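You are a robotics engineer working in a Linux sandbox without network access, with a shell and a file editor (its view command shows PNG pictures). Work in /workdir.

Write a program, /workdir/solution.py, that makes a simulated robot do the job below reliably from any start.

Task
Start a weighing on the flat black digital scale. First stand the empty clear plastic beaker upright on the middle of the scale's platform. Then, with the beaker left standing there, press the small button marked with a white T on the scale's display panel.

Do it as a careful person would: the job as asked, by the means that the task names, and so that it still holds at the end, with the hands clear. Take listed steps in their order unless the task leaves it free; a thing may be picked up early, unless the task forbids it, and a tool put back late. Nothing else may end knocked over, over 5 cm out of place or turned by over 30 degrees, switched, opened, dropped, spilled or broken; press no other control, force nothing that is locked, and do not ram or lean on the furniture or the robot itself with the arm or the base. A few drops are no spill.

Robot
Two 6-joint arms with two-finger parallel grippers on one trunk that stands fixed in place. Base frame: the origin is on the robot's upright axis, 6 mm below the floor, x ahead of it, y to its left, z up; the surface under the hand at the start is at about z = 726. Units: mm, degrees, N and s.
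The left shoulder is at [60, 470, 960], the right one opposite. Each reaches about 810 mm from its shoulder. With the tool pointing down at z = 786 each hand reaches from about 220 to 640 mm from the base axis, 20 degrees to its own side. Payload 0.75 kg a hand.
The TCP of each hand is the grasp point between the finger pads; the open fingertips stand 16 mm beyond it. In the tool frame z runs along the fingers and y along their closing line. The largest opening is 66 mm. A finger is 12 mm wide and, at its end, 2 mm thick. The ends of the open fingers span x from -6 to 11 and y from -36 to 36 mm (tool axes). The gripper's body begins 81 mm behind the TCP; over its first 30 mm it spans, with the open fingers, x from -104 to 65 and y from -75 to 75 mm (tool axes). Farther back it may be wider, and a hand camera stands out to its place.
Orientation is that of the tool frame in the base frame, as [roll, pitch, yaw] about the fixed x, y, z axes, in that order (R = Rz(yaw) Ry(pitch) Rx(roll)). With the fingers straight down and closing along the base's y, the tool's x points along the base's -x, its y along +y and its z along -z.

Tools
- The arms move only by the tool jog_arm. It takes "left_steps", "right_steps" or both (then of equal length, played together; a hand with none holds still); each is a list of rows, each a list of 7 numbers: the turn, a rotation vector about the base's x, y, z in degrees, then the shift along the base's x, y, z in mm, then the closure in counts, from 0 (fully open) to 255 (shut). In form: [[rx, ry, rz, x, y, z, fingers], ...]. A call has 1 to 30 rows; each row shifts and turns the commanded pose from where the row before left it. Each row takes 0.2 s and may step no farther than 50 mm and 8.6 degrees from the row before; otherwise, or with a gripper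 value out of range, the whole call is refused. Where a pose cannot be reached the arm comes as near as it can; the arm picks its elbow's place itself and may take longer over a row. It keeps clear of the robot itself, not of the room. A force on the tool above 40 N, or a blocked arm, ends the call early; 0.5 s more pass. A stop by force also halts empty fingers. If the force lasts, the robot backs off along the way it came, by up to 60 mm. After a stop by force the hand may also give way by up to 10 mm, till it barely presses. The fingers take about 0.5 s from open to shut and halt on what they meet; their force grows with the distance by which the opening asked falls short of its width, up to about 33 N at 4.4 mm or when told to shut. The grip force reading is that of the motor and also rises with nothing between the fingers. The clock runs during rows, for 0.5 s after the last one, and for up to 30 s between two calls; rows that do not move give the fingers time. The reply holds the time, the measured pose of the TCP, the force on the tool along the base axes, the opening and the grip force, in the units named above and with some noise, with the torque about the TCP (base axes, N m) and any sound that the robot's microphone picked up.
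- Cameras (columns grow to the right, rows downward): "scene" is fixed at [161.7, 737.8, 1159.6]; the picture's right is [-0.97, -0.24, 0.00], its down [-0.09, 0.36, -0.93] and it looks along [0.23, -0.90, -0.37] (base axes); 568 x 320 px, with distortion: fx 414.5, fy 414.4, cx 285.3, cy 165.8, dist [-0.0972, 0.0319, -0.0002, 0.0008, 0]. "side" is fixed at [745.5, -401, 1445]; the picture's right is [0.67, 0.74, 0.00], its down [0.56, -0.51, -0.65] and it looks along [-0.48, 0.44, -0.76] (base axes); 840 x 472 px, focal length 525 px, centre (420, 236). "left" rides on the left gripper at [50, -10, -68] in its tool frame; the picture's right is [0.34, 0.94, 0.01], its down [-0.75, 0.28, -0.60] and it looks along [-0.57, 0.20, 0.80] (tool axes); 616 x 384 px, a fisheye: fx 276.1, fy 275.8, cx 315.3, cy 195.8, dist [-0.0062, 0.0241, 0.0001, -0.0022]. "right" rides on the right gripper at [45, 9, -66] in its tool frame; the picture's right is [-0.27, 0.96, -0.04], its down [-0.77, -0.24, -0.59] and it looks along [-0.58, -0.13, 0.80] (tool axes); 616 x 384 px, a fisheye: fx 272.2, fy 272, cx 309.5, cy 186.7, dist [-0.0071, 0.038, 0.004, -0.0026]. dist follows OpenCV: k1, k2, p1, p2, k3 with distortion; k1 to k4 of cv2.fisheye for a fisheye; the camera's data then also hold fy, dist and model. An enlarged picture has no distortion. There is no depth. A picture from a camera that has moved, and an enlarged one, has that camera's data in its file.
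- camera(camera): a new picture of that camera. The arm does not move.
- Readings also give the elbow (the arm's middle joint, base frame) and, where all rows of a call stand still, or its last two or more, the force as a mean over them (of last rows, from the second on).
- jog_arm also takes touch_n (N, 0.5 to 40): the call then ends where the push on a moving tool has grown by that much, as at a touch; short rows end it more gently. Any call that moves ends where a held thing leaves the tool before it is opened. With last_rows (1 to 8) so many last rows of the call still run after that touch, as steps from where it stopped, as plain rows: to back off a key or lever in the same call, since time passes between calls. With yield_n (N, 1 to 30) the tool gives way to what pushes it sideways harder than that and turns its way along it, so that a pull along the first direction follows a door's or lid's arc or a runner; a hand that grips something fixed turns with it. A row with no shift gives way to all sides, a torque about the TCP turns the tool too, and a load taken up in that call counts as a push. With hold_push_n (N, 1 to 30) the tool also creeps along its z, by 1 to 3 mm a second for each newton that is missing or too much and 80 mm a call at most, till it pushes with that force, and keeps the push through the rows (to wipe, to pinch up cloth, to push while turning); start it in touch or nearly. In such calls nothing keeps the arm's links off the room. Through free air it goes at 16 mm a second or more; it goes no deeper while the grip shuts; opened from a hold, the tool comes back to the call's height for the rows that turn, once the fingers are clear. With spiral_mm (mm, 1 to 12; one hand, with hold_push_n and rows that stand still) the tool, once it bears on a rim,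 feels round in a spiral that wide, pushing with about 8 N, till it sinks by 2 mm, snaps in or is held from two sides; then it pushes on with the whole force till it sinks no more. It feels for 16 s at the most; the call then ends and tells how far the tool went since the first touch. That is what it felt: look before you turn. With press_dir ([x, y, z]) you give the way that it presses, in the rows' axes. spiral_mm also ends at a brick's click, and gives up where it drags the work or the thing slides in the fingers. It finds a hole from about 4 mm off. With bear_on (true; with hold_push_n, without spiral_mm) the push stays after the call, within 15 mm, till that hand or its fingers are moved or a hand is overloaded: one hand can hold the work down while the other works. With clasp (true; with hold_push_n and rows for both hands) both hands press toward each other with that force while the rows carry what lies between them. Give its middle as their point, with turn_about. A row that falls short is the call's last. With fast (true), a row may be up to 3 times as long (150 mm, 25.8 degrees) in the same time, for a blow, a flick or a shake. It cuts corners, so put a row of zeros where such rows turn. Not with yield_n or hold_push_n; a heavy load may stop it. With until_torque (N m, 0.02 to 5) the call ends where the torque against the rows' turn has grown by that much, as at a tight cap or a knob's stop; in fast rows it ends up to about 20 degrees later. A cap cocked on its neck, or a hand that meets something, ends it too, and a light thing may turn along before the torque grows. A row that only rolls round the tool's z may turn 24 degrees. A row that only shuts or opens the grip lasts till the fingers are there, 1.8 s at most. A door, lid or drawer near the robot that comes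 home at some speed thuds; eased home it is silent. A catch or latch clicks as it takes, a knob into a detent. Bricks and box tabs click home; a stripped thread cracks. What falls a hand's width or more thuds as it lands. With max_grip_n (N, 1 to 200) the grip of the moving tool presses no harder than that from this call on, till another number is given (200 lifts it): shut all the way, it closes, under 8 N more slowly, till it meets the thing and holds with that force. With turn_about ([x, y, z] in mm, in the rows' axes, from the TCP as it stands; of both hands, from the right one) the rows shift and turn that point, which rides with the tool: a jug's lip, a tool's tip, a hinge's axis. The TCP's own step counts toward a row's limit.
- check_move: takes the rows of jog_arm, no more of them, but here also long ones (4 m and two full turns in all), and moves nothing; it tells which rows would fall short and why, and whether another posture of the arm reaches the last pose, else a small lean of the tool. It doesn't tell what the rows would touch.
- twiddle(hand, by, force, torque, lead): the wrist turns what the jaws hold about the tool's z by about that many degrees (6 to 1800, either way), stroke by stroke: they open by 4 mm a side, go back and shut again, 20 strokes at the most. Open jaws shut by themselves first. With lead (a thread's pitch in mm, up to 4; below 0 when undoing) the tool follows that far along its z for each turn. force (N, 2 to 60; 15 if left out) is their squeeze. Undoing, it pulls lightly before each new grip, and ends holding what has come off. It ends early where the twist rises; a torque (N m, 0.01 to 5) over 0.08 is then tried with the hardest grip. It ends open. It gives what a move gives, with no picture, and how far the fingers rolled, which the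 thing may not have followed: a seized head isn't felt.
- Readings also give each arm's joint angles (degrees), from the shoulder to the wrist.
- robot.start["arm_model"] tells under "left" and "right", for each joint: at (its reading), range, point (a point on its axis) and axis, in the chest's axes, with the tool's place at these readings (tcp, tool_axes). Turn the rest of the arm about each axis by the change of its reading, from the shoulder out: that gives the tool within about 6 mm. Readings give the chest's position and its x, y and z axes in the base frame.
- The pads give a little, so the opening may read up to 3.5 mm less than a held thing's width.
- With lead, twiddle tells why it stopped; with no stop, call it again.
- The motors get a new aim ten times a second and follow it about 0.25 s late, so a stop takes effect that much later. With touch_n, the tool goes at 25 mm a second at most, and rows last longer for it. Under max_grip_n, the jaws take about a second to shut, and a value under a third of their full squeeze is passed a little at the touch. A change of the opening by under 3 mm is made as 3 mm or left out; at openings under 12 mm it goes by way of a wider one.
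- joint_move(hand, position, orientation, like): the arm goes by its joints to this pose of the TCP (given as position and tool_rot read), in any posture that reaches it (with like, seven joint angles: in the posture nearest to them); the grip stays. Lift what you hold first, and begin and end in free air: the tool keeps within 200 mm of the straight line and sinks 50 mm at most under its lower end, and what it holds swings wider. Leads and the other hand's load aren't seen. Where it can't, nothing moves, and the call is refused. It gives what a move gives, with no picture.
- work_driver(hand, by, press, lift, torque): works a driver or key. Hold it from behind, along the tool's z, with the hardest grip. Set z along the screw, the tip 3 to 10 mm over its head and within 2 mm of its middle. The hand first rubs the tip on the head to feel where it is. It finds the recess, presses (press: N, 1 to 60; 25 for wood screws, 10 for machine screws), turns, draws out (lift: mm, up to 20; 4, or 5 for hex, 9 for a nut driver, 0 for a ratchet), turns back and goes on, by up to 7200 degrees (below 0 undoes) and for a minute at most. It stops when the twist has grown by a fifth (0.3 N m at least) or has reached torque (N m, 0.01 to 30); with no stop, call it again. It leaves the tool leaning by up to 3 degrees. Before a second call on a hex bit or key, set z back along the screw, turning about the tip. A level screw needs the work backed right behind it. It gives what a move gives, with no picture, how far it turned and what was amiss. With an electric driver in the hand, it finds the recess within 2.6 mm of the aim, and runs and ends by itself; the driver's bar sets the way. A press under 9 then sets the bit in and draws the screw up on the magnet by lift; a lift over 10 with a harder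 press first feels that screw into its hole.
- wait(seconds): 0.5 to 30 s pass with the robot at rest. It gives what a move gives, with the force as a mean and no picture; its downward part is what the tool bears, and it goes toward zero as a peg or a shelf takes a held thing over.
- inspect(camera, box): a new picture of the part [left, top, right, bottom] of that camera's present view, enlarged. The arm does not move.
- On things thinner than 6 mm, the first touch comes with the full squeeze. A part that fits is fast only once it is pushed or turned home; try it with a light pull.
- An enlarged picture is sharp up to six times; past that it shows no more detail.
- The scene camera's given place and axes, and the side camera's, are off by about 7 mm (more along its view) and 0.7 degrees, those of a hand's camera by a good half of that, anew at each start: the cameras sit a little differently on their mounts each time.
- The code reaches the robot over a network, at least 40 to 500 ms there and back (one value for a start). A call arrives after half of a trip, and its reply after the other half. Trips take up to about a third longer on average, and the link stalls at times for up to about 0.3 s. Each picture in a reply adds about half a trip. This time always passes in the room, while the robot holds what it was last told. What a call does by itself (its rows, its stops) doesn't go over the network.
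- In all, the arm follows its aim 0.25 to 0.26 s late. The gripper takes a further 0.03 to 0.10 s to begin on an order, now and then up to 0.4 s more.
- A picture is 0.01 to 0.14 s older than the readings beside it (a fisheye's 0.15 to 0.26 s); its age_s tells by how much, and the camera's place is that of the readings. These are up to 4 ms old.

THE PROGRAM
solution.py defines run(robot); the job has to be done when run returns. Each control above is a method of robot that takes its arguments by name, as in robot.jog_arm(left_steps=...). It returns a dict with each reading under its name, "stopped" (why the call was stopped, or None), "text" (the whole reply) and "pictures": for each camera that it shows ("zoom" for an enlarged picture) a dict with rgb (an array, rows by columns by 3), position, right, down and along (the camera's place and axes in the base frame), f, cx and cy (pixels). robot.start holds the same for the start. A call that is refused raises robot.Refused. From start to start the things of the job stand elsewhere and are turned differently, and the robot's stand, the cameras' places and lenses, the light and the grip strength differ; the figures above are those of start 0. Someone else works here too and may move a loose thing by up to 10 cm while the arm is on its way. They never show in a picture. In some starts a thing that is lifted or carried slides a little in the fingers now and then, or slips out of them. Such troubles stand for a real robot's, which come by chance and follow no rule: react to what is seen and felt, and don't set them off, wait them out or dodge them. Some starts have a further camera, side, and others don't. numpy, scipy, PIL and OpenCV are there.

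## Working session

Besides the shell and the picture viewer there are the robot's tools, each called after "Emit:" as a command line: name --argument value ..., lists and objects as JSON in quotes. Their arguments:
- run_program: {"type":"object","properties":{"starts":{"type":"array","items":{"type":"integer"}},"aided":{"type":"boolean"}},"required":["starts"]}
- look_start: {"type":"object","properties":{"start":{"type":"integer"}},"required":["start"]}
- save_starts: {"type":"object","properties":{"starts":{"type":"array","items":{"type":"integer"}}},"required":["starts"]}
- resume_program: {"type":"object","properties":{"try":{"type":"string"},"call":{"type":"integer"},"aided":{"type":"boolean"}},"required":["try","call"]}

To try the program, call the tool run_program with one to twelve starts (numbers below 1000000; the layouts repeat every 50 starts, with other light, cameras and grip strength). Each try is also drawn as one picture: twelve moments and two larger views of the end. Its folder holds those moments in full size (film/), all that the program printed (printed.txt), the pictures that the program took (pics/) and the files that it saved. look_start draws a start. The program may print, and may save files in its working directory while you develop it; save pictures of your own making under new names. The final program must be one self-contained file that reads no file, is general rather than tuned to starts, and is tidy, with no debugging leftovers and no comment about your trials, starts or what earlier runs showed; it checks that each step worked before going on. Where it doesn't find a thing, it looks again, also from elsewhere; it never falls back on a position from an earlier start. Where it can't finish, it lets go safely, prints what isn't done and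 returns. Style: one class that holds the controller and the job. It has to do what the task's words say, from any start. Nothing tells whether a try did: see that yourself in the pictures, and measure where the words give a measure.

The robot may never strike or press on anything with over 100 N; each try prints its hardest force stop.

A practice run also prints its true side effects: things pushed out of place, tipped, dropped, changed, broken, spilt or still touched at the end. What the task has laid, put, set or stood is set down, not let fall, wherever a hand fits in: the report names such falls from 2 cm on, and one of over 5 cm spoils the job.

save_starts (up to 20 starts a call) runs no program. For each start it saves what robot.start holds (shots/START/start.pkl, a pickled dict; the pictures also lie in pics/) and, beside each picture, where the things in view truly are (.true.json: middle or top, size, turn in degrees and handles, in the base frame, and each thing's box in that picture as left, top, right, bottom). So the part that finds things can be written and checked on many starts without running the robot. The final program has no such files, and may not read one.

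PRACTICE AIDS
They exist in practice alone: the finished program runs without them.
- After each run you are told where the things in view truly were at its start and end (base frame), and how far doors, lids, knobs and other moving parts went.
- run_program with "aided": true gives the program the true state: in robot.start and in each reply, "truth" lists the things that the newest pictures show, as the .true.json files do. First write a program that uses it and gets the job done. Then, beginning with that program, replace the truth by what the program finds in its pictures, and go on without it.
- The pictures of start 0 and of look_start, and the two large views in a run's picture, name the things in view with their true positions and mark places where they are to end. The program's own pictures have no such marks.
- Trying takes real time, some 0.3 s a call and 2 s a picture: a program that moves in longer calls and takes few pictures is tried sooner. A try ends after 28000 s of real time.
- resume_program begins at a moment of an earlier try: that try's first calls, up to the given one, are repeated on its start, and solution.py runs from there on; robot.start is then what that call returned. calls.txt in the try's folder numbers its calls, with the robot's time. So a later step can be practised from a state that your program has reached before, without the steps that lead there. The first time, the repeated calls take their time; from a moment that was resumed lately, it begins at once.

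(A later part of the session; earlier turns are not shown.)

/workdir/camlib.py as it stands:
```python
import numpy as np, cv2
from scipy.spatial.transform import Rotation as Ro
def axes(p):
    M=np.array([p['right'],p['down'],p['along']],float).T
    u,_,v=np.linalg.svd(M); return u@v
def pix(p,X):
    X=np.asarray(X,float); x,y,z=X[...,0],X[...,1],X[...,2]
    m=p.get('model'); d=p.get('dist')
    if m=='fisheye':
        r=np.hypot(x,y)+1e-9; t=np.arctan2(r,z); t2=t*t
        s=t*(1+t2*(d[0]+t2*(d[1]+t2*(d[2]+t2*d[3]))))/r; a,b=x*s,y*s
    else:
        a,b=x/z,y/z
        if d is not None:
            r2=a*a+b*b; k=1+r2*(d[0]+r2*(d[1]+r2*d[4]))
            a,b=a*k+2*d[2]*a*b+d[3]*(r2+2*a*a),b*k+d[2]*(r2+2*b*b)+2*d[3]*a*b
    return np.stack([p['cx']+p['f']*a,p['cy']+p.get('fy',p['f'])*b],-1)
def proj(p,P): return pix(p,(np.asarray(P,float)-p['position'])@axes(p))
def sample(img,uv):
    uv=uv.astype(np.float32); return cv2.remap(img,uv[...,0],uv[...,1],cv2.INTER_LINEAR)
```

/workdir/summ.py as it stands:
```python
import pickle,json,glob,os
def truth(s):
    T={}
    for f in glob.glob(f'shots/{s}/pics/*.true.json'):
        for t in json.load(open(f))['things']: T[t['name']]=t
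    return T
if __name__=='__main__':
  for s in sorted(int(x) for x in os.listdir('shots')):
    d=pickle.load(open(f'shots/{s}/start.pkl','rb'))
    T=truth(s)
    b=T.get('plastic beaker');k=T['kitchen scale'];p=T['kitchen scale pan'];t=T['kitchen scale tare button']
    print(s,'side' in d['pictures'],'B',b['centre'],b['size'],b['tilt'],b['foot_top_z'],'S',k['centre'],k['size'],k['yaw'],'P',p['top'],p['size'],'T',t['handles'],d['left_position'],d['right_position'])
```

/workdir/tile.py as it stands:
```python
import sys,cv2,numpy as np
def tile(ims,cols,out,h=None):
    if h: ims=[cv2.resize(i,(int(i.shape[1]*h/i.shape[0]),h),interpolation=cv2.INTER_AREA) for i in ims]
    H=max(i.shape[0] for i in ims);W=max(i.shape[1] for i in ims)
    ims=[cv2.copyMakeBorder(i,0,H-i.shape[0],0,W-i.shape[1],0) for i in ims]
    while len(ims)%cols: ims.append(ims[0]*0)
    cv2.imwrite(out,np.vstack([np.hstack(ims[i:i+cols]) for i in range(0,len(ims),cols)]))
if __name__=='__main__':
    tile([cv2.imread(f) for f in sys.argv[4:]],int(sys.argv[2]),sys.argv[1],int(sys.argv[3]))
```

View /workdir/pics/t.png

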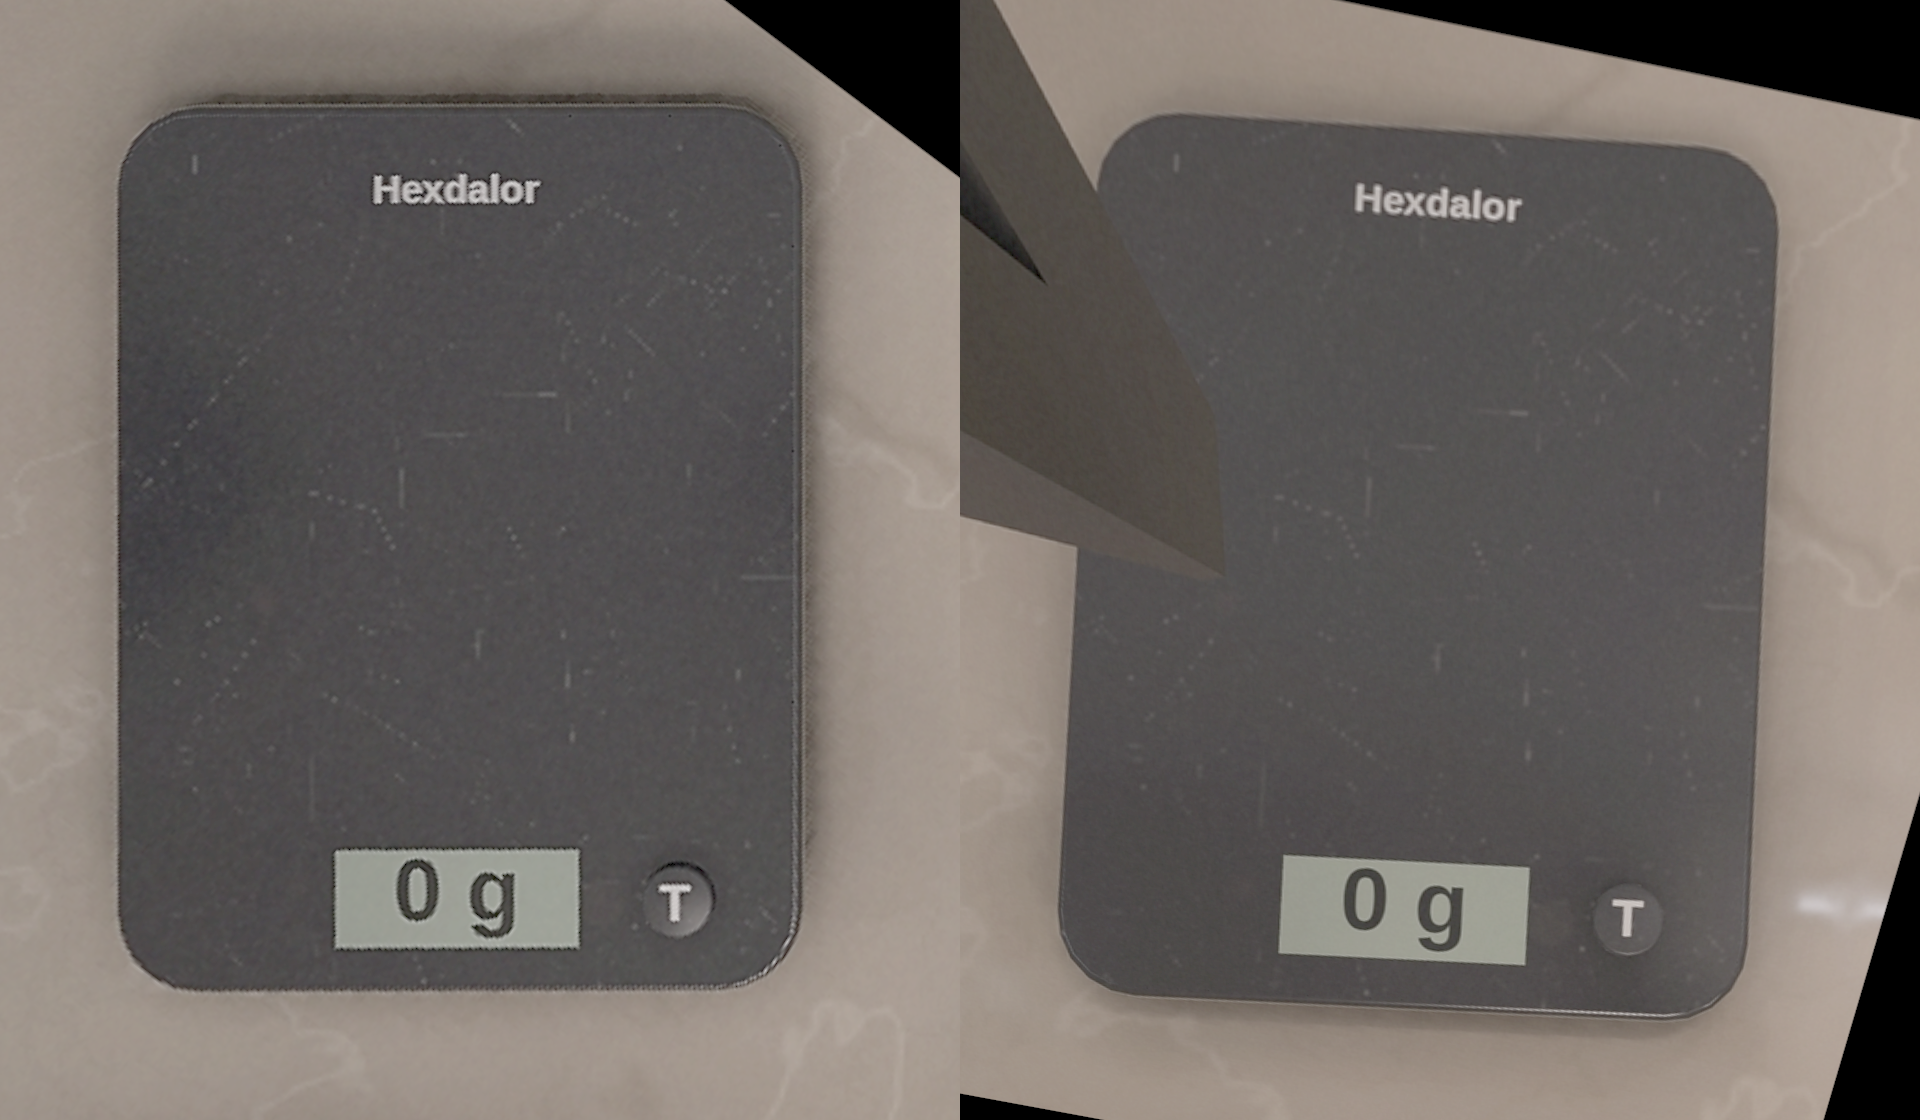

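```bash
cd /workdir; cat > m2.py <<'E'
from camlib import *
from tile import tile
import pickle
out=[]
for hand in ('left','right'):
  acc=[]
  for s in range(38):
    d=pickle.load(open(f'shots/{s}/start.pkl','rb')); p=d['pictures'][hand]
    R=Ro.from_euler('xyz',d[hand+'_tool_rot'],degrees=True).as_matrix(); t=np.array(d[hand+'_position'])
    y,x=np.meshgrid(np.arange(-60,60,.25),np.arange(25,-35,-.25))
    P=np.stack([x,y,0*x+16],-1)@R.T+t
    im=sample(p['rgb'],proj(p,P))[...,::-1]
    im=(255*(im/255.)**.6).astype(np.uint8).copy(); acc.append(im.copy())
    for yy in (-33,33): cv2.drawMarker(im,(int((yy+60)*4),100),(0,0,255),0,10)
    if s<7: out.append(im); print(hand,s,((p['position']-t)@R).round(1),(p['along']@R).round(2),p['f'])
  im=np.mean(acc,0).astype(np.uint8)
  for yy in (-33,33): cv2.drawMarker(im,(int((yy+60)*4),100),(0,0,255),0,10)
  out.append(im)
tile(out,4,'pics/t.png')
E
python3 m2.py
```

```text
left 0 [ 50.4 -10.4 -67.8] [-0.57  0.2   0.8 ] 276.1
left 1 [ 50.8 -12.7 -68.8] [-0.6   0.09  0.79] 280.6
left 2 [ 54.9 -12.7 -68.5] [-0.59  0.15  0.79] 274.0
left 3 [ 53.5 -20.2 -70. ] [-0.63  0.13  0.77] 275.5
left 4 [ 48.7 -11.4 -68.6] [-0.6   0.17  0.78] 272.8
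left 5 [ 47.8 -11.7 -69.3] [-0.53  0.21  0.82] 287.1
left 6 [ 52.3 -18.  -67.6] [-0.63  0.11  0.77] 266.1
right 0 [ 43.9   9.1 -66. ] [-0.58 -0.13  0.8 ] 272.2
right 1 [ 55.1  14.6 -70.9] [-0.52 -0.2   0.83] 267.5
right 2 [ 45.6  14.9 -68.6] [-0.6  -0.09  0.79] 273.6
right 3 [ 51.5  18.4 -70.3] [-0.54 -0.21  0.81] 273.3
right 4 [ 48.3  17.3 -67.2] [-0.49 -0.2   0.85] 278.1
right 5 [ 49.7   6.7 -66.8] [-0.62 -0.2   0.76] 303.4
right 6 [ 50.7  18.7 -70.1] [-0.59 -0.18  0.79] 283.4
```

View /workdir/pics/t.png

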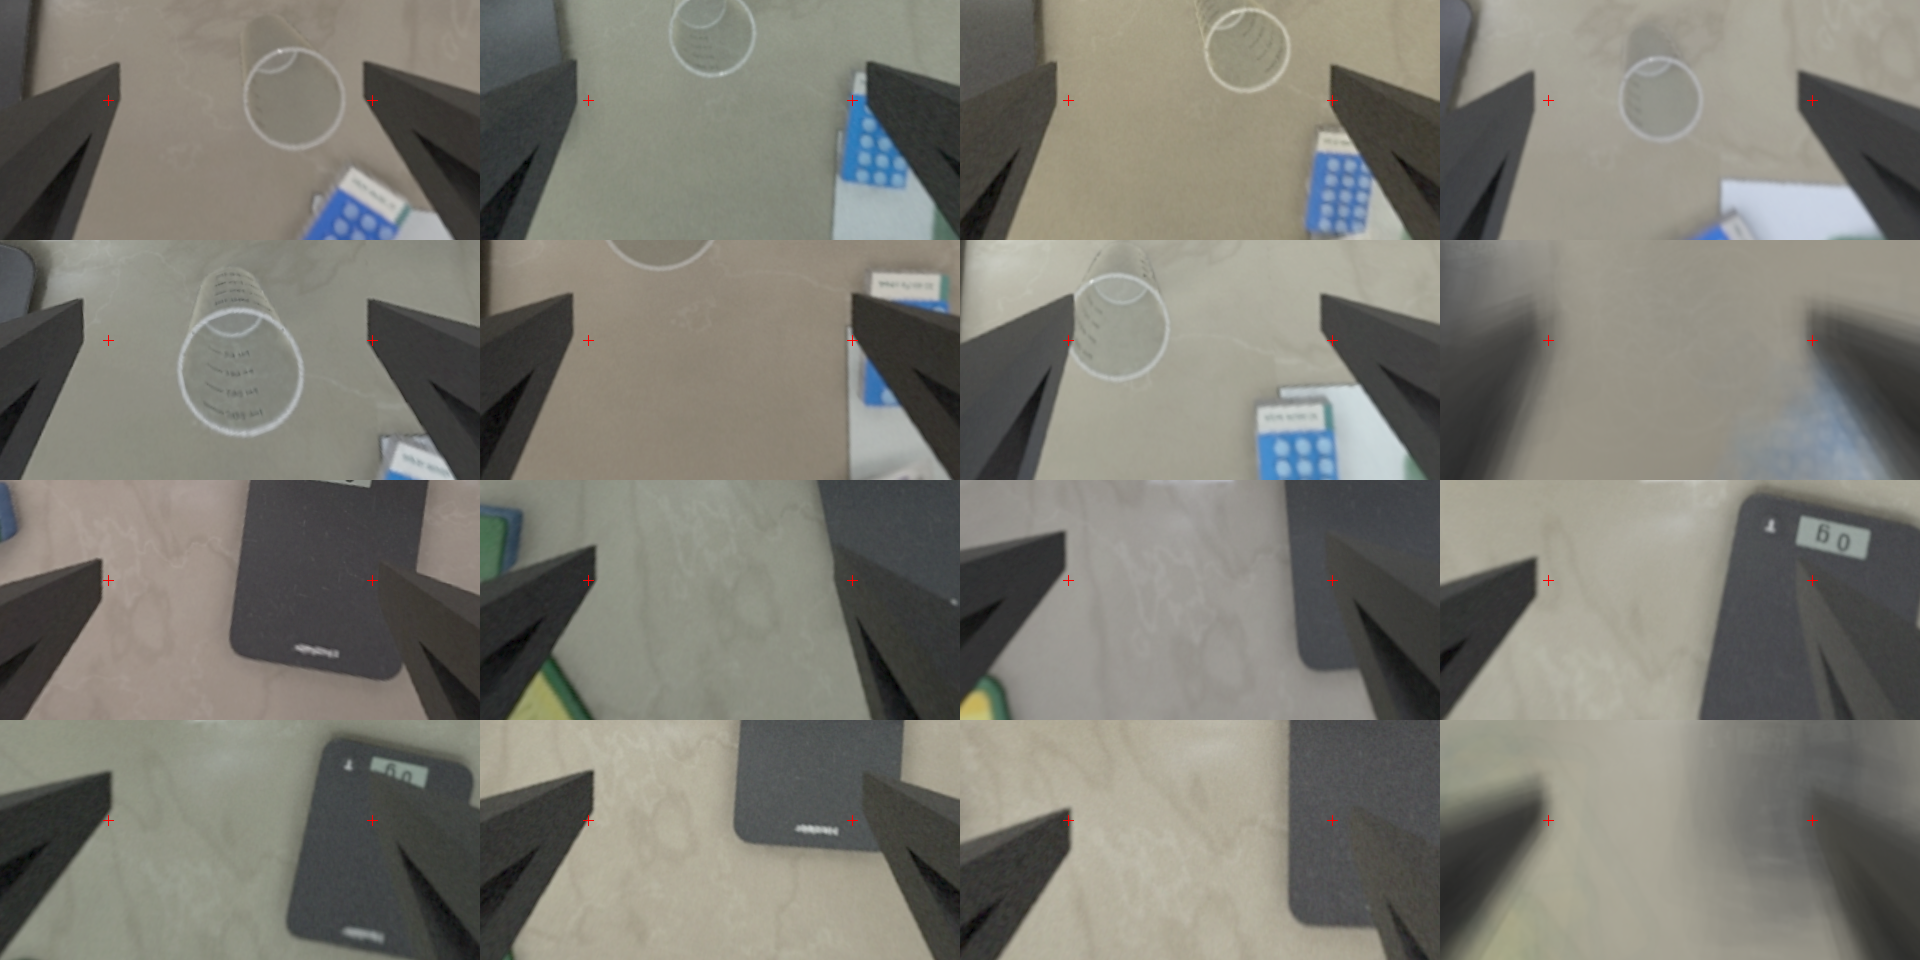

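```bash
cd /workdir; cat > m3.py <<'E'
# fit the finger silhouette near the tip over all saved starts
from camlib import *
import pickle
from scipy import ndimage as ni
from scipy.optimize import least_squares
rows=[]
for hand in ('left','right'):
  for s in range(38):
    d=pickle.load(open(f'shots/{s}/start.pkl','rb')); p=d['pictures'][hand]
    R=Ro.from_euler('xyz',d[hand+'_tool_rot'],degrees=True).as_matrix(); t=np.array(d[hand+'_position'])
    c=(p['position']-t)@R
    res=[]
    for sg in (-1,1):
        ys=np.arange(15,62,.1); xs=np.arange(25,-35,-.1)
        y,x=np.meshgrid(ys,xs)
        g=sample(p['rgb'].max(2).astype(np.float32),proj(p,np.stack([x,sg*y,0*x+16],-1)@R.T+t))
        g=cv2.GaussianBlur(g,(0,0),2)
        hi=np.percentile(g,80); lo=np.percentile(g,15)
        m=g<(hi*.45+lo*.55)
        L,n=ni.label(m); k=L[400,-3]
        if k==0: break
        m=ni.binary_fill_holes(L==k)
        if m[:40].any() or m[:,:30].any(): break
        cols=np.where(m.sum(0)>40)[0]; yt=ys[cols[0]]
        cs=np.arange(cols[0]+25,cols[0]+160)
        top=np.array([xs[np.where(m[:,j])[0][0]] for j in cs]); bot=np.array([xs[np.where(m[:,j])[0][-1]] for j in cs])
        a=np.polyfit(ys[cs]-yt,top,1); b=np.polyfit(ys[cs]-yt,bot,1)
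        if np.std(top-np.polyval(a,ys[cs]-yt))>.25 or np.std(bot-np.polyval(b,ys[cs]-yt))>.3: break
        res.append([yt,a[1],b[1],a[0],b[0]])
    if len(res)==2: rows.append([hand=='left',*c,*res[0],*res[1]])
A=np.array(rows); np.set_printoptions(precision=2,suppress=True,linewidth=150)
print(len(A)); print(A.mean(0)); print(A.std(0))
gap=A[:,4]+A[:,9]; print('gap',gap.mean(),gap.std(),'width/gap',((A[:,5]-A[:,6])/gap*67).mean(),((A[:,10]-A[:,11])/gap*67).mean(),((A[:,10]-A[:,11])/gap*67).std(), 'dx',(A[:,5]-A[:,10]).std())
for name,i,x0 in (('top',3,10),('bot',4,0)):
    def f(q):
        o=[]
        for a in A:
            for sg,j in ((-1,4),(1,9)):
                c=a[1:4]*[1,sg,1]; P0=np.array([a[j+i-2],a[j],16]); P=P0+[q[0],q[1],-20]
                Q=c+(P-c)*(16-c[2])/(P[2]-c[2]); o.append(np.arctan2(Q[0]-P0[0],Q[1]-P0[1])-np.arctan(a[j+i]))
        return o
    r=least_squares(f,[0,0]); print(name,r.x,np.degrees(np.std(r.fun)))
E
python3 m3.py
```

```text
0
nan
nan/workdir/m3.py:32: RuntimeWarning: Mean of empty slice.
  print(len(A)); print(A.mean(0)); print(A.std(0))
numpy/_core/_methods.py:144: RuntimeWarning: invalid value encountered in scalar divide
  ret = ret.dtype.type(ret / rcount)
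numpy/_core/_methods.py:222: RuntimeWarning: Degrees of freedom <= 0 for slice
  ret = _var(a, axis=axis, dtype=dtype, out=out, ddof=ddof,
numpy/_core/_methods.py:180: RuntimeWarning: invalid value encountered in divide
  arrmean = um.true_divide(arrmean, div, out=arrmean,
numpy/_core/_methods.py:214: RuntimeWarning: invalid value encountered in scalar divide
  ret = ret.dtype.type(ret / rcount)
Traceback (most recent call last):
  File "/workdir/m3.py", line 33, in <module>
    gap=A[:,4]+A[:,9]; print('gap',gap.mean(),gap.std(),'width/gap',((A[:,5]-A[:,6])/gap*67).mean(),((A[:,10]-A[:,11])/gap*67).mean(),((A[:,10]-A[:,11])/gap*67).std(), 'dx',(A[:,5]-A[:,10]).std())
        ~^^^^^
IndexError: too many indices for array: array is 1-dimensional, but 2 were indexed
```

```bash
cd /workdir; sed -i 's/cols\[0\]+25,cols\[0\]+160/cols[0]+15,cols[0]+110/; s/>.25 or/>.4 or/; s/>.3: break/>.5: break/' m3.py; python3 m3.py 2>&1 | tail -8; python3 - <<'E'
import os; os.chdir('/workdir')
import cv2,numpy as np
im=cv2.imread('runs/003_start0/pics/007_zoom.png'); b=cv2.imread('runs/003_start0/pics/010_right.png')
b=cv2.resize(b,None,fx=1.6,fy=1.6)[:614]
cv2.imwrite('pics/t.png',(255*(np.hstack([im[:614],b])/255.)**.55).astype(np.uint8))
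E
```

```text
3
[  0.33  51.93   3.68 -71.11  35.43  10.61   0.76  -0.31  -1.91  29.97  14.59   3.3   -0.37  -1.97]
[ 0.47  1.01 14.02  0.7   0.88  3.3   3.19  0.03  0.61  1.22  3.18  1.04  0.2   0.49]
gap 65.39999999999988 0.7348469228349465 width/gap 10.103858109921179 11.54597211713203 2.481205770561335 dx 6.380237086273786
top [ 7.17 -1.23] 3.700259119263224
bot [-23.54  11.77] 4.614081938132878
```

View /workdir/pics/t.png

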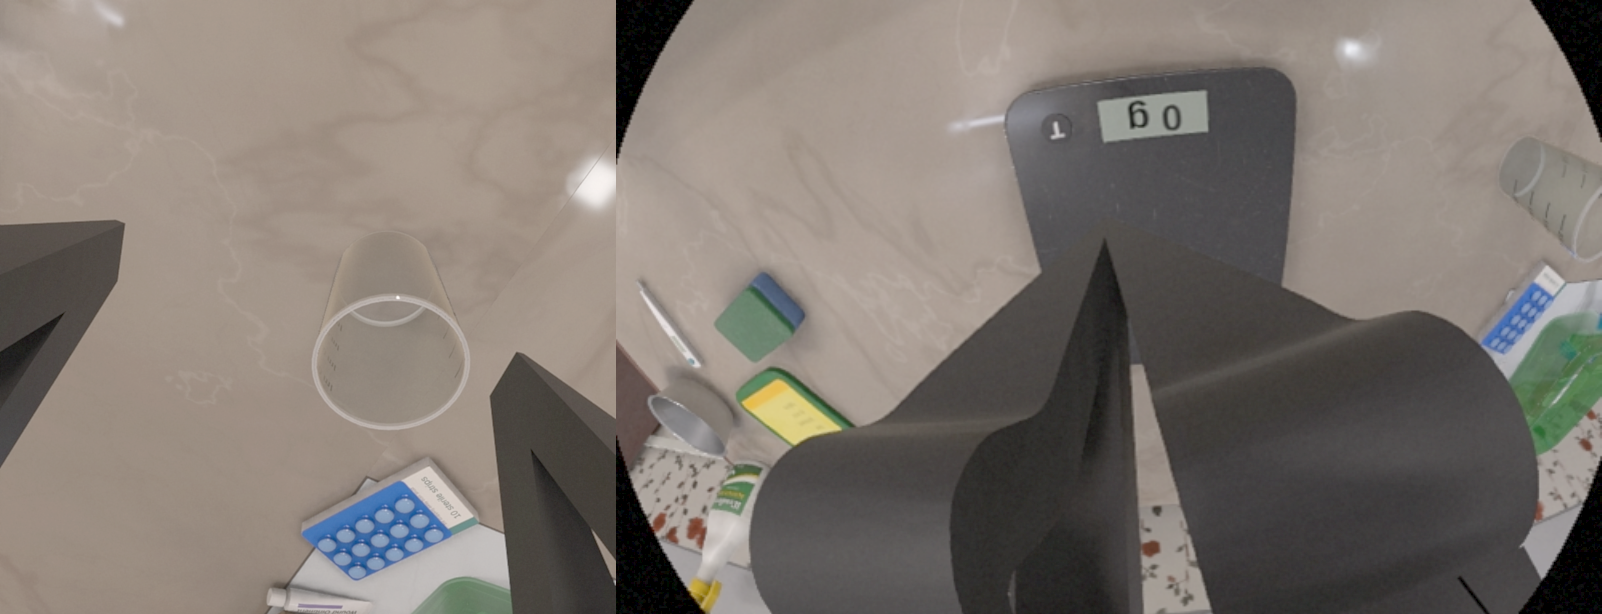

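```bash
cd /workdir; sed -i 's/lo=np.percentile(g,15)/lo=np.percentile(g,5)/; s/k=L\[400,-3\]/k=L[350,-3]/; s/cols=np.where(m.sum(0)>40)/cols=np.where(m[:330].sum(0)>40)/' m3.py; sed -i 's/m=g<(hi\*.45+lo\*.55)/m=(g<(hi*.45+lo*.55))\&(x>-28)/' m3.py;  python3 m3.py 2>&1 | tail -8; cat > m3b.py <<'E'
src=open('m3.py').read().replace("        if k==0: break","        if s<4: dbg.append(np.hstack([g*2,m*255]).clip(0,255).astype(np.uint8)[::2,::2])\n        if k==0: break").replace("rows=[]","rows=[];dbg=[]").split("A=np.array")[0]
exec(src)
from tile import tile
tile(dbg,4,'pics/t.png')
E
python3 m3b.py
```

```text
2
[  0.5   52.16  -3.67 -71.52  35.25  12.85   2.88  -0.31  -2.18  38.7    5.73 -13.    -0.47  -0.78]
[ 0.5   1.17 11.52  0.49  1.05  0.83  1.12  0.04  0.57 10.4   6.01 14.9   0.22  0.78]
gap 73.94999999999985 9.349999999999966 width/gap 9.215235301847652 16.20773948216078 6.002866484750417 dx 6.843533034714542
top [6.53 0.58] 3.106200988549661
bot [-17764.68  16957.04] 27.225224954003544
```

View /workdir/pics/t.png

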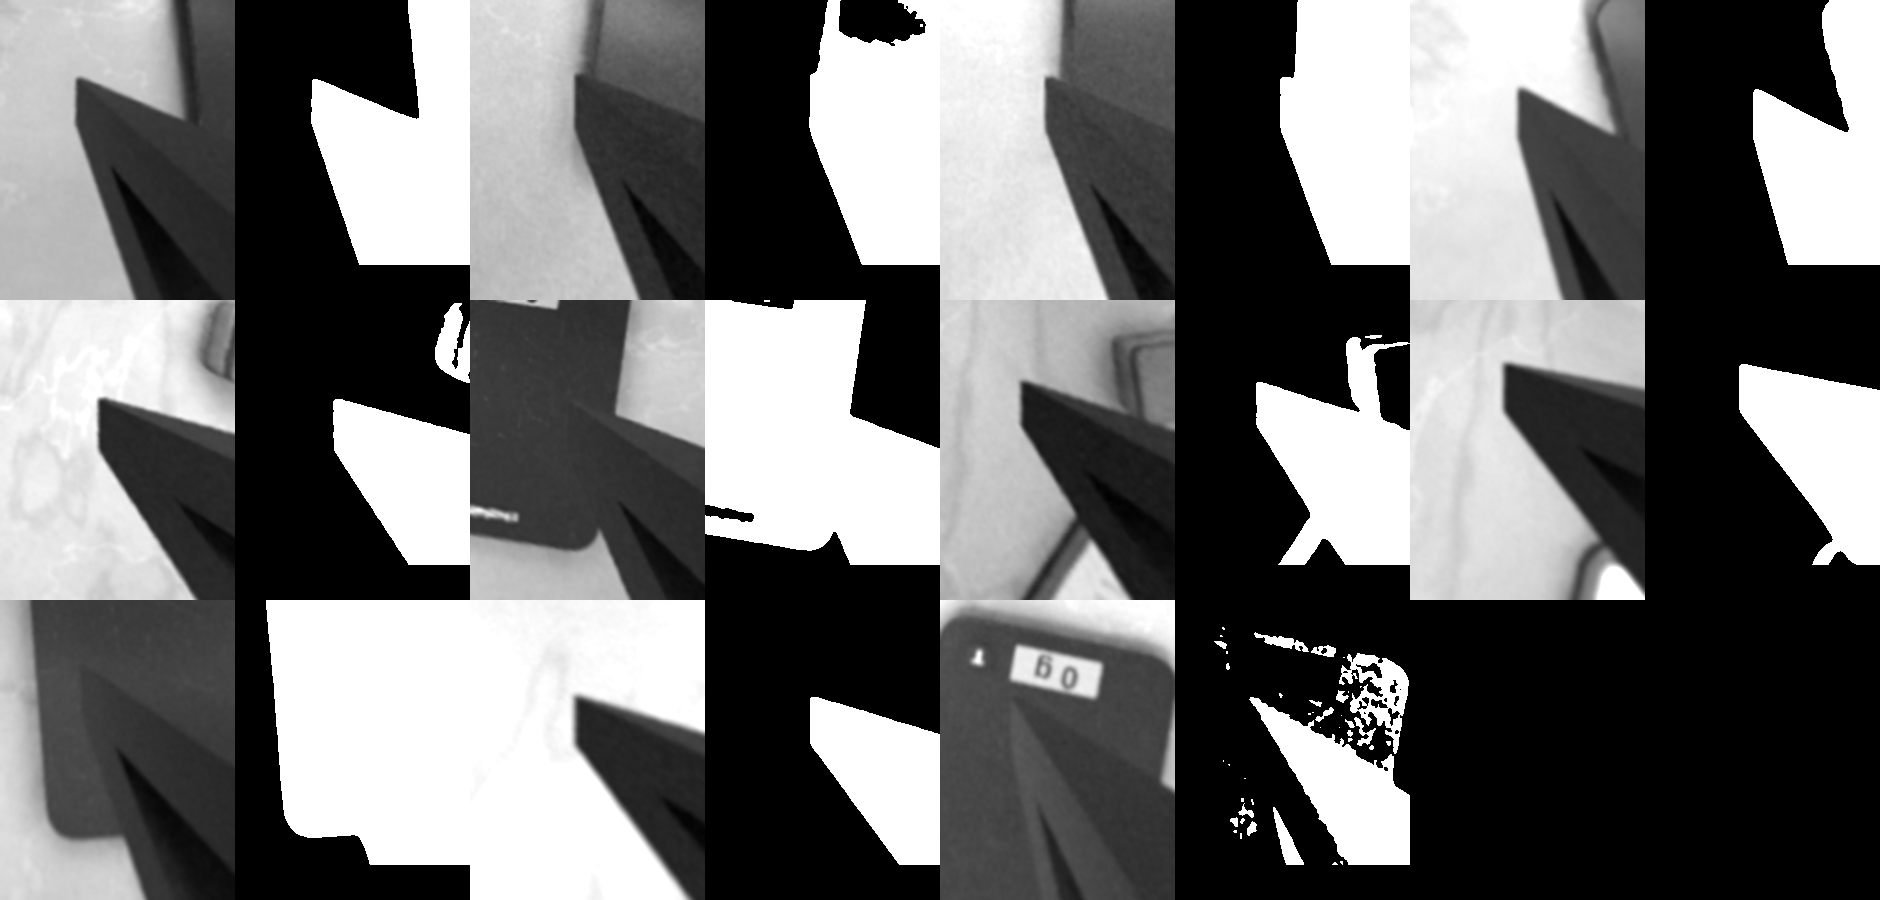

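```bash
cd /workdir; cat > vis.py <<'E'
"""Stand the plastic beaker on the scale's platform, then press the tare button."""
from types import SimpleNamespace

import cv2
import numpy as np
from scipy import ndimage
from scipy.spatial.transform import Rotation

UP = np.array([0.0, 0.0, 1.0])

# The scale in its own frame: origin in the middle of its top, y away from the display.
SCALE_HALF = np.array([85.0, 110.0])
SCALE_CORNER = 20.0
SCALE_HEIGHT = 18.0
DISPLAY = np.array([0.0, -87.6, 0.0])
DISPLAY_HALF = np.array([30.5, 12.4])
BUTTON = np.array([55.0, -86.3, 2.6])
PLATFORM = np.array([0.0, 18.0, 0.0])

# The beaker in its own frame: origin in the middle of its rim, z up.
RIM_RADIUS = 32.0
RIM_HEIGHT = 91.0
FOOT_RADIUS = 26.0

# The middle of the fingertips in the tool frame.
TIP = np.array([5.0, 0.0, 16.0])


def unit(v):
    return v / np.linalg.norm(v, axis=-1, keepdims=True)


def turn(degrees):
    """Rotation matrix of a rotation vector given in degrees."""
    return Rotation.from_rotvec(np.asarray(degrees, float), degrees=True).as_matrix()


def frame(rotation, origin):
    pose = np.eye(4)
    pose[:3, :3], pose[:3, 3] = rotation, origin
    return pose


def apply(pose, points):
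    return np.asarray(points, float) @ pose[:3, :3].T + pose[:3, 3]


def swing(a, b):
    """Rotation vector, in degrees, of the shortest turn from direction a to direction b."""
    axis = np.cross(a, b)
    sine = np.linalg.norm(axis)
    return axis / max(sine, 1e-9) * np.degrees(np.arctan2(sine, a @ b))


def trace(corners, step):
    """Rows of [point, tangent] along a polyline that has its bright side on the left."""
    corners = np.asarray(corners, float)
    rows = []
    for a, b in zip(corners[:-1], corners[1:]):
        count = max(1, round(np.linalg.norm(b - a) / step))
        rows += [np.r_[a + (b - a) * (i + 0.5) / count, unit(b - a)] for i in range(count)]
    return np.array(rows)


def ring(radius, height, count):
    a = np.linspace(0, 2 * np.pi, count, endpoint=False)
    return np.c_[radius * np.cos(a), radius * np.sin(a), np.full(count, height),
                 -np.sin(a), np.cos(a), np.zeros(count)]


def scale_outline():
    corners = []
    for quarter, signs in enumerate([(1, 1), (1, -1), (-1, -1), (-1, 1)]):
        for a in np.radians(np.linspace(90, 0, 4) - 90 * quarter):
            xy = (SCALE_HALF - SCALE_CORNER) * signs + SCALE_CORNER * np.array([np.cos(a), np.sin(a)])
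            corners.append([*xy, -1.5])
    return trace(corners + corners[:1], 6.0)


def display_outline():
    signs = [(-1, -1), (1, -1), (1, 1), (-1, 1), (-1, -1)]
    return trace([DISPLAY + np.r_[DISPLAY_HALF * s, 0] for s in signs], 4.0)


FQ = [33.3, 9.7, 0.3, 2.8, 11.0, -2.8, 1.5]


def finger_outline(width, q=None):
    """Silhouette of both fingers near their tips, in the tool frame."""
    q = FQ if q is None else q
    y = width / 2 + q[0] - 33
    side = np.array([[q[1] + q[3], y + q[4], -4], [q[1], y, 16], [q[2], y, 16], [q[2] + q[5], y + q[6], -4]])
    return np.vstack([trace(side * [1, -1, 1], 1.5), trace(side[::-1], 1.5)])


SCALE_EDGES = scale_outline()
DISPLAY_EDGES = display_outline()
RIM = ring(RIM_RADIUS, 0.0, 90)


def project(view, points):
    """Pixels at which base-frame points show in a view."""
    lens = view.lens
    x, y, z = np.moveaxis((np.asarray(points, float) - view.pose[:3, 3]) @ view.pose[:3, :3], -1, 0)
    k = lens.get("dist")
    if lens.get("model") == "fisheye":
        r = np.hypot(x, y) + 1e-9
        t = np.minimum(np.arctan2(r, z), 1.6)
        gain = t * np.polyval([k[3], k[2], k[1], k[0], 1], t * t) / r
        u, v = x * gain, y * gain
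    else:
        u, v = x / np.maximum(z, 1.0), y / np.maximum(z, 1.0)
        if k is not None:
            r2 = u * u + v * v
            gain = np.polyval([k[4], k[1], k[0], 1], r2)
            u, v = (u * gain + 2 * k[2] * u * v + k[3] * (r2 + 2 * u * u),
                    v * gain + 2 * k[3] * u * v + k[2] * (r2 + 2 * v * v))
    return np.stack([lens["cx"] + lens["f"] * u, lens["cy"] + lens.get("fy", lens["f"]) * v], -1)


def sample(image, pixels):
    grid = np.clip(pixels, -9, 9999).astype(np.float32)
    return cv2.remap(image, grid if grid.ndim == 3 else grid[None], None,
                     cv2.INTER_LINEAR).reshape(pixels.shape[:-1])


def make_view(picture):
    """A picture with its camera's pose and a mask of the pixels that show the room."""
    u, _, vt = np.linalg.svd(np.array([picture["right"], picture["down"], picture["along"]], float).T)
    rgb = np.asarray(picture["rgb"], np.float32)
    rows, columns = np.indices(rgb.shape[:2])
    free = np.ones(rgb.shape[:2], np.float32)
    if picture.get("model") == "fisheye":
        radius = np.hypot(columns - picture["cx"], rows - picture["cy"])
        black = cv2.blur(rgb.max(2), (5, 5)) < 9
        free[ndimage.binary_dilation(black & (radius > 0.46 * rgb.shape[1]), iterations=7)] = 0
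    free[:3] = free[-3:] = free[:, :3] = free[:, -3:] = 0
    return SimpleNamespace(lens=picture, pose=frame(u @ vt, picture["position"]),
                           grey=rgb.mean(2), blue=rgb @ np.float32([0, 0.25, 0.75]), free=free)


def mask_fingers(view, tool, width, margin):
    """Strike the fingers, as a chain of boxes from tip to root, from the view's mask."""
    sections = [(16, 0.3, 9.7, 0, 0.5), (-14, -4, 14, 2, 16.5), (-24, -6, 22, 2, 24),
                (-36, -8, 25, 2, 28), (-70, -15, 25, 2, 32)]
    for side in (-1, 1):
        boxes = [[(x, side * (width / 2 + y), z) for x in np.linspace(x0, x1, 3) for y in (y0, y1)]
                 for z, x0, x1, y0, y1 in sections]
        for near, far in zip(boxes[:-1], boxes[1:]):
            hull = cv2.convexHull(project(view, apply(tool, near + far)).astype(np.int32))
            cv2.fillConvexPoly(view.free, hull, 0)
            cv2.polylines(view.free, [hull], True, 0, 2 * margin)


def image_normals(view, pose, model):
    pixels = project(view, apply(pose, model[:, :3]))
    tangents = unit(project(view, apply(pose, model[:, :3] + 0.5 * model[:, 3:])) - pixels + 1e-9)
    return pixels, tangents[:, ::-1] * [1, -1]


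def seek(view, pose, model, reach, line):
    """Look across each model point for a dark-to-bright edge, or for a bright line that wide.

    Returns the pixels found, the directions searched, and which points were in view and found.
    """
    pixels, normals = image_normals(view, pose, model)
    sigma = 1.0
    if line:
        distance = np.linalg.norm(pose[:3, 3] - view.pose[:3, 3])
        sigma = float(np.clip(0.45 * line * view.lens["f"] / distance, 1.0, 5.0))
    steps = np.arange(-round(2 * reach + 6 * sigma), round(2 * reach + 6 * sigma) + 1) / 2
    across = pixels[:, None] + steps[None, :, None] * normals[:, None]
    along = (normals[:, ::-1] * [1, -1])[:, None]
    profile = np.mean([sample(view.blue if line else view.grey, across + k * sigma * along)
                       for k in (-1, 0, 1)], 0)
    smooth = ndimage.gaussian_filter1d(profile, 2 * sigma, axis=1)
    if line:
        flank = round(3 * sigma)
        fine = ndimage.gaussian_filter1d(profile, sigma, axis=1)
        strength = (fine - np.maximum(np.roll(fine, flank, 1), np.roll(fine, -flank, 1))) / (smooth + 10)
        response = -ndimage.gaussian_filter1d(profile, 2 * sigma, axis=1, order=2)
        least = 0.025
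    else:
        response = ndimage.gaussian_filter1d(profile, 2 * sigma, axis=1, order=1)
        strength = 5 * response / (smooth + 10)
        least = 0.12
    peaks = (response >= np.roll(response, 1, 1)) & (response > np.roll(response, -1, 1))
    peaks &= (np.abs(steps) <= reach) & (strength > least) & (sample(view.free, across) > 0.99)
    merit = np.where(peaks, strength * (1 - 0.5 * (steps / reach) ** 2), 0)
    index, best = np.arange(len(model)), np.clip(merit.argmax(1), 1, len(steps) - 2)
    before, at, after = (response[index, best + k] for k in (-1, 0, 1))
    offset = steps[best] + np.clip(0.25 * (after - before) / np.maximum(2 * at - before - after, 1e-6), -0.3, 0.3)
    visible = sample(view.free, pixels) > 0.99
    return pixels + offset[:, None] * normals, normals, visible, visible & (merit[index, best] > 0)


def fit(view, guess, model, reaches, line=0.0, up=UP, sway=(3, 3, 30), stray=(50, 50, 50)):
    """Refine a model's pose in a view, searching as many pixels wide as each of reaches says.

    The pose is held softly: its z within sway degrees of up, its origin within stray mm of the guess.
    """
    pose = guess.copy()

    def moved(step):
        return frame(turn(step[:3]) @ pose[:3, :3], pose[:3, 3] + step[3:])

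    def errors(trial):
        gaps = ((project(view, apply(trial, model[found, :3])) - targets[found]) * normals[found]).sum(1)
        twist = swing(guess[:3, 0], trial[:3, 0]) @ up
        return np.r_[gaps, swing(up, trial[:3, 2]) / sway[0], twist / sway[2],
                     (trial[:3, 3] - guess[:3, 3]) / stray]

    for reach in reaches:
        targets, normals, _, found = seek(view, pose, model, reach, line)
        for _ in range(3):
            error = errors(pose)
            slopes = np.array([errors(moved(step)) - error for step in 0.01 * np.eye(6)]).T / 0.01
            weight = np.ones(len(error))
            weight[:-7] = 0.7 / np.sqrt(1 + (error[:-7] / (0.25 * reach)) ** 2)
            pose = moved(np.linalg.lstsq(slopes * weight[:, None], -error * weight, rcond=None)[0])
    targets, normals, visible, found = seek(view, pose, model, 2.0, line)
    return SimpleNamespace(pose=pose, visible=visible, found=found, seen=found.mean(),
                           match=found.sum() / max(visible.sum(), 1))


def plan_view(view, image, height, centre, span, step):
    """The picture laid out on a level plane; also the plane's points and which of them show."""
    axis = np.arange(-span, span, step)
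    x, y = np.meshgrid(centre[0] + axis, centre[1] + axis)
    points = np.stack([x, y, np.full_like(x, height)], -1)
    pixels = project(view, points)
    return np.log(sample(image, pixels) + 10), points, sample(view.free, pixels) > 0.99


def correlate(maps, offsets, weights):
    """Sum of each map under a sparse template with its column of weights."""
    half = int(np.abs(offsets).max()) + 2
    cells = np.round(offsets).astype(int) + half
    total = 0
    for layer, weight in zip(maps, weights.T):
        kernel = np.zeros((2 * half + 1, 2 * half + 1), np.float32)
        np.add.at(kernel, (cells[:, 1], cells[:, 0]), weight / len(cells))
        total = total + cv2.filter2D(layer.astype(np.float32), -1, kernel, borderType=cv2.BORDER_CONSTANT)
    return total


def best_cells(scores, count, apart):
    """(layer, row, column) of the highest separate peaks in a stack of score maps."""
    top = scores.max(0)
    rows, columns = np.nonzero((top == ndimage.maximum_filter(top, apart)) & (top > 0.5 * top.max()))
    order = np.argsort(-top[rows, columns])[:count]
    return [(scores[:, r, c].argmax(), r, c) for r, c in zip(rows[order], columns[order])]


def fit_scale(view, guess, up=UP):
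    """The scale near a guess, or None."""
    model = np.vstack([SCALE_EDGES, DISPLAY_EDGES])
    result = fit(view, guess, model, (20, 14, 9, 6, 4, 3, 2), up=up)
    return result


def find_scale(view, height):
    """Search a view for the scale, whose top is at about that height."""
    level, points, shown = plan_view(view, view.grey, height, view.pose[:2, 3], 450, 3.0)
    gy, gx = np.gradient(cv2.GaussianBlur(level, (0, 0), 0.8))
    soft = ndimage.binary_erosion(shown, iterations=2) / np.sqrt(gx * gx + gy * gy + 0.08 ** 2)
    maps = [cv2.GaussianBlur(g * soft, (0, 0), 1.2) for g in (gx, gy)]
    model = np.vstack([SCALE_EDGES, DISPLAY_EDGES])
    turns = [turn([0, 0, yaw]) for yaw in range(0, 360, 5)]
    scores = np.array([correlate(maps, (model[:, :3] @ r.T)[:, :2] / 3.0, np.cross(UP, model[:, 3:] @ r.T))
                       for r in turns])
    fits = [fit_scale(view, frame(turns[k], points[r, c])) for k, r, c in best_cells(scores, 3, 7)]
    return max(fits, key=lambda f: f.match * f.seen, default=None)


def fit_rim(view, guess, up=UP):
    """The beaker's rim near a guess, or None."""
    return fit(view, guess, RIM, (8, 6, 4, 3, 2), line=2.6, up=up, sway=(3, 3, 1))


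def find_rim(view, height):
    """Search a view for the beaker's rim, a bright ring at about that height."""
    drop = view.pose[2, 3] - height
    level, points, shown = plan_view(view, view.blue, height, view.pose[:2, 3], min(1.8 * drop + 40, 400), 1.0)
    gy, gx = np.gradient(cv2.GaussianBlur(level, (0, 0), 1.5))
    (gxy, gxx), gyy = np.gradient(gx), np.gradient(gy, axis=0)
    soft = ndimage.binary_erosion(shown, iterations=3) / np.sqrt(
        gxx ** 2 + 2 * gxy ** 2 + gyy ** 2 + 0.5 * (gx ** 2 + gy ** 2) + 0.006 ** 2)
    soft *= gxx + gyy < 0
    maps = [-g * soft for g in (gxx, gxy, gyy)]
    x, y = ring(1.0, 0.0, 160)[:, :2].T
    sizes = np.arange(0.8, 1.24, 0.025)
    scores = np.array([correlate(maps, np.c_[x, y] * RIM_RADIUS * size, np.c_[x * x - 0.4, 2 * x * y, y * y - 0.4])
                       for size in sizes])
    eye = view.pose[:3, 3]
    fits = [fit_rim(view, frame(np.eye(3), eye + (points[r, c] - eye) / sizes[k]))
            for k, r, c in best_cells(scores, 4, 9)]
    return max(fits, key=lambda f: f.match * f.seen, default=None)


def fit_fingers(view, tool, width):
    """Where the tool truly is in a hand camera's view, from the fingertips' silhouette, or None."""
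    model = finger_outline(width)
    level = cv2.GaussianBlur(np.log(view.grey + 10), (0, 0), 1.5)
    _, normals = image_normals(view, tool, model)
    axis = np.arange(-12, 12.1, 1.5)
    shifts = np.stack(np.meshgrid(axis, axis, axis), -1).reshape(-1, 3)
    pixels = project(view, apply(tool, model[None, :, :3] + shifts[:, None]))
    contrast = sample(level, pixels + 3 * normals) - sample(level, pixels - 3 * normals)
    guess = tool @ frame(np.eye(3), shifts[np.tanh(contrast / 0.6).mean(1).argmax()])
    return fit(view, guess, model, (5, 4, 3, 2), up=tool[:3, 2], sway=(0.3, 0.3, 0.3))
E
cat > dev.py <<'E'
import pickle,numpy as np,cv2,sys
from tile import tile
from summ import truth
np.set_printoptions(precision=2,suppress=True,linewidth=170)
def start(s): return pickle.load(open(f'shots/{s}/start.pkl','rb'))
def draw(V,im,view,res,model,r=1):
    if res is None: return
    px=V.project(view,V.apply(res.pose,model[:,:3]))
    for p,v,f in zip(px,res.visible,res.found):
        cv2.circle(im,(int(round(p[0])),int(round(p[1]))),r,(0,255,0) if f else (0,0,255) if v else (255,0,0),-1)
def canvas(view):
    im=(255*(view.lens['rgb'][...,::-1]/255.)**.7).astype(np.uint8).copy()
    cs,_=cv2.findContours((view.free>.5).astype(np.uint8),cv2.RETR_LIST,cv2.CHAIN_APPROX_SIMPLE); cv2.drawContours(im,cs,-1,(255,255,0),1)
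    return im
E
cat > m4.py <<'E'
from dev import *
import vis as V
from vis import *
from scipy.optimize import least_squares
data=[]
for hand in ('left','right'):
  for s in range(38):
    d=start(s); v=make_view(d['pictures'][hand])
    tool=frame(Rotation.from_euler('xyz',d[hand+'_tool_rot'],degrees=True).as_matrix(),d[hand+'_position'])
    data.append((v,tool))
for it in range(3):
    obs=[];offs=[]
    for v,tool in data:
        r=fit_fingers(v,tool,66); m=finger_outline(66)
        t,n,vis_,f=seek(v,r.pose,m,3,0)
        off=(np.linalg.inv(tool)@r.pose)[:3,3]
        if r.seen>.75: obs.append((v,tool,t,n,f)); offs.append(off)
    offs=np.array(offs); print(len(obs),offs.mean(0),offs.std(0))
    # keep the sample counts fixed while varying the shape
    q0=np.array(V.FQ)
    D=[(finger_outline(66,q0+e*1e-4)[:,:3]-m[:,:3])/1e-4 for e in np.eye(7)]
    def f(x):
        P=m[:,:3]+np.tensordot(x[:7],D,1); o=[x[:7]*.05]
        for i,(v,tool,t,n,fo) in enumerate(obs):
            sh=x[7+3*i:10+3*i]
            o.append(((project(v,apply(tool,P+sh))-t)*n).sum(1)[fo]); o.append(sh/3.)
        return np.concatenate(o)
    r=least_squares(f,np.r_[np.zeros(7),offs.ravel()],loss='soft_l1',f_scale=1,max_nfev=8)
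    V.FQ=list(q0+r.x[:7]); print(np.array(V.FQ),np.median(abs(r.fun)))
print(np.cov(offs.T))
E
time python3 m4.py
```

```text
9 [-4.11  0.74  5.4 ] [3.55 2.86 5.45]
[31.84  8.41 -1.24  3.35 10.63 -4.31  1.18] 0.21197573626648303
53 [ 1.76 -0.78 -1.88] [3.59 2.44 4.11]
[32.96  9.21 -1.05  3.3  11.15 -6.61  1.68] 0.18067673427611475
54 [-0.14 -0.54 -0.  ] [3.65 2.5  4.16]
[32.98  9.21 -1.21  3.3  11.14 -6.81  1.78] 0.17665862589301856
[[13.59 -0.37 -9.5 ]
 [-0.37  6.36  0.31]
 [-9.5   0.31 17.62]]
real	0m21.520s
user	0m22.573s
sys	0m1.851s
```

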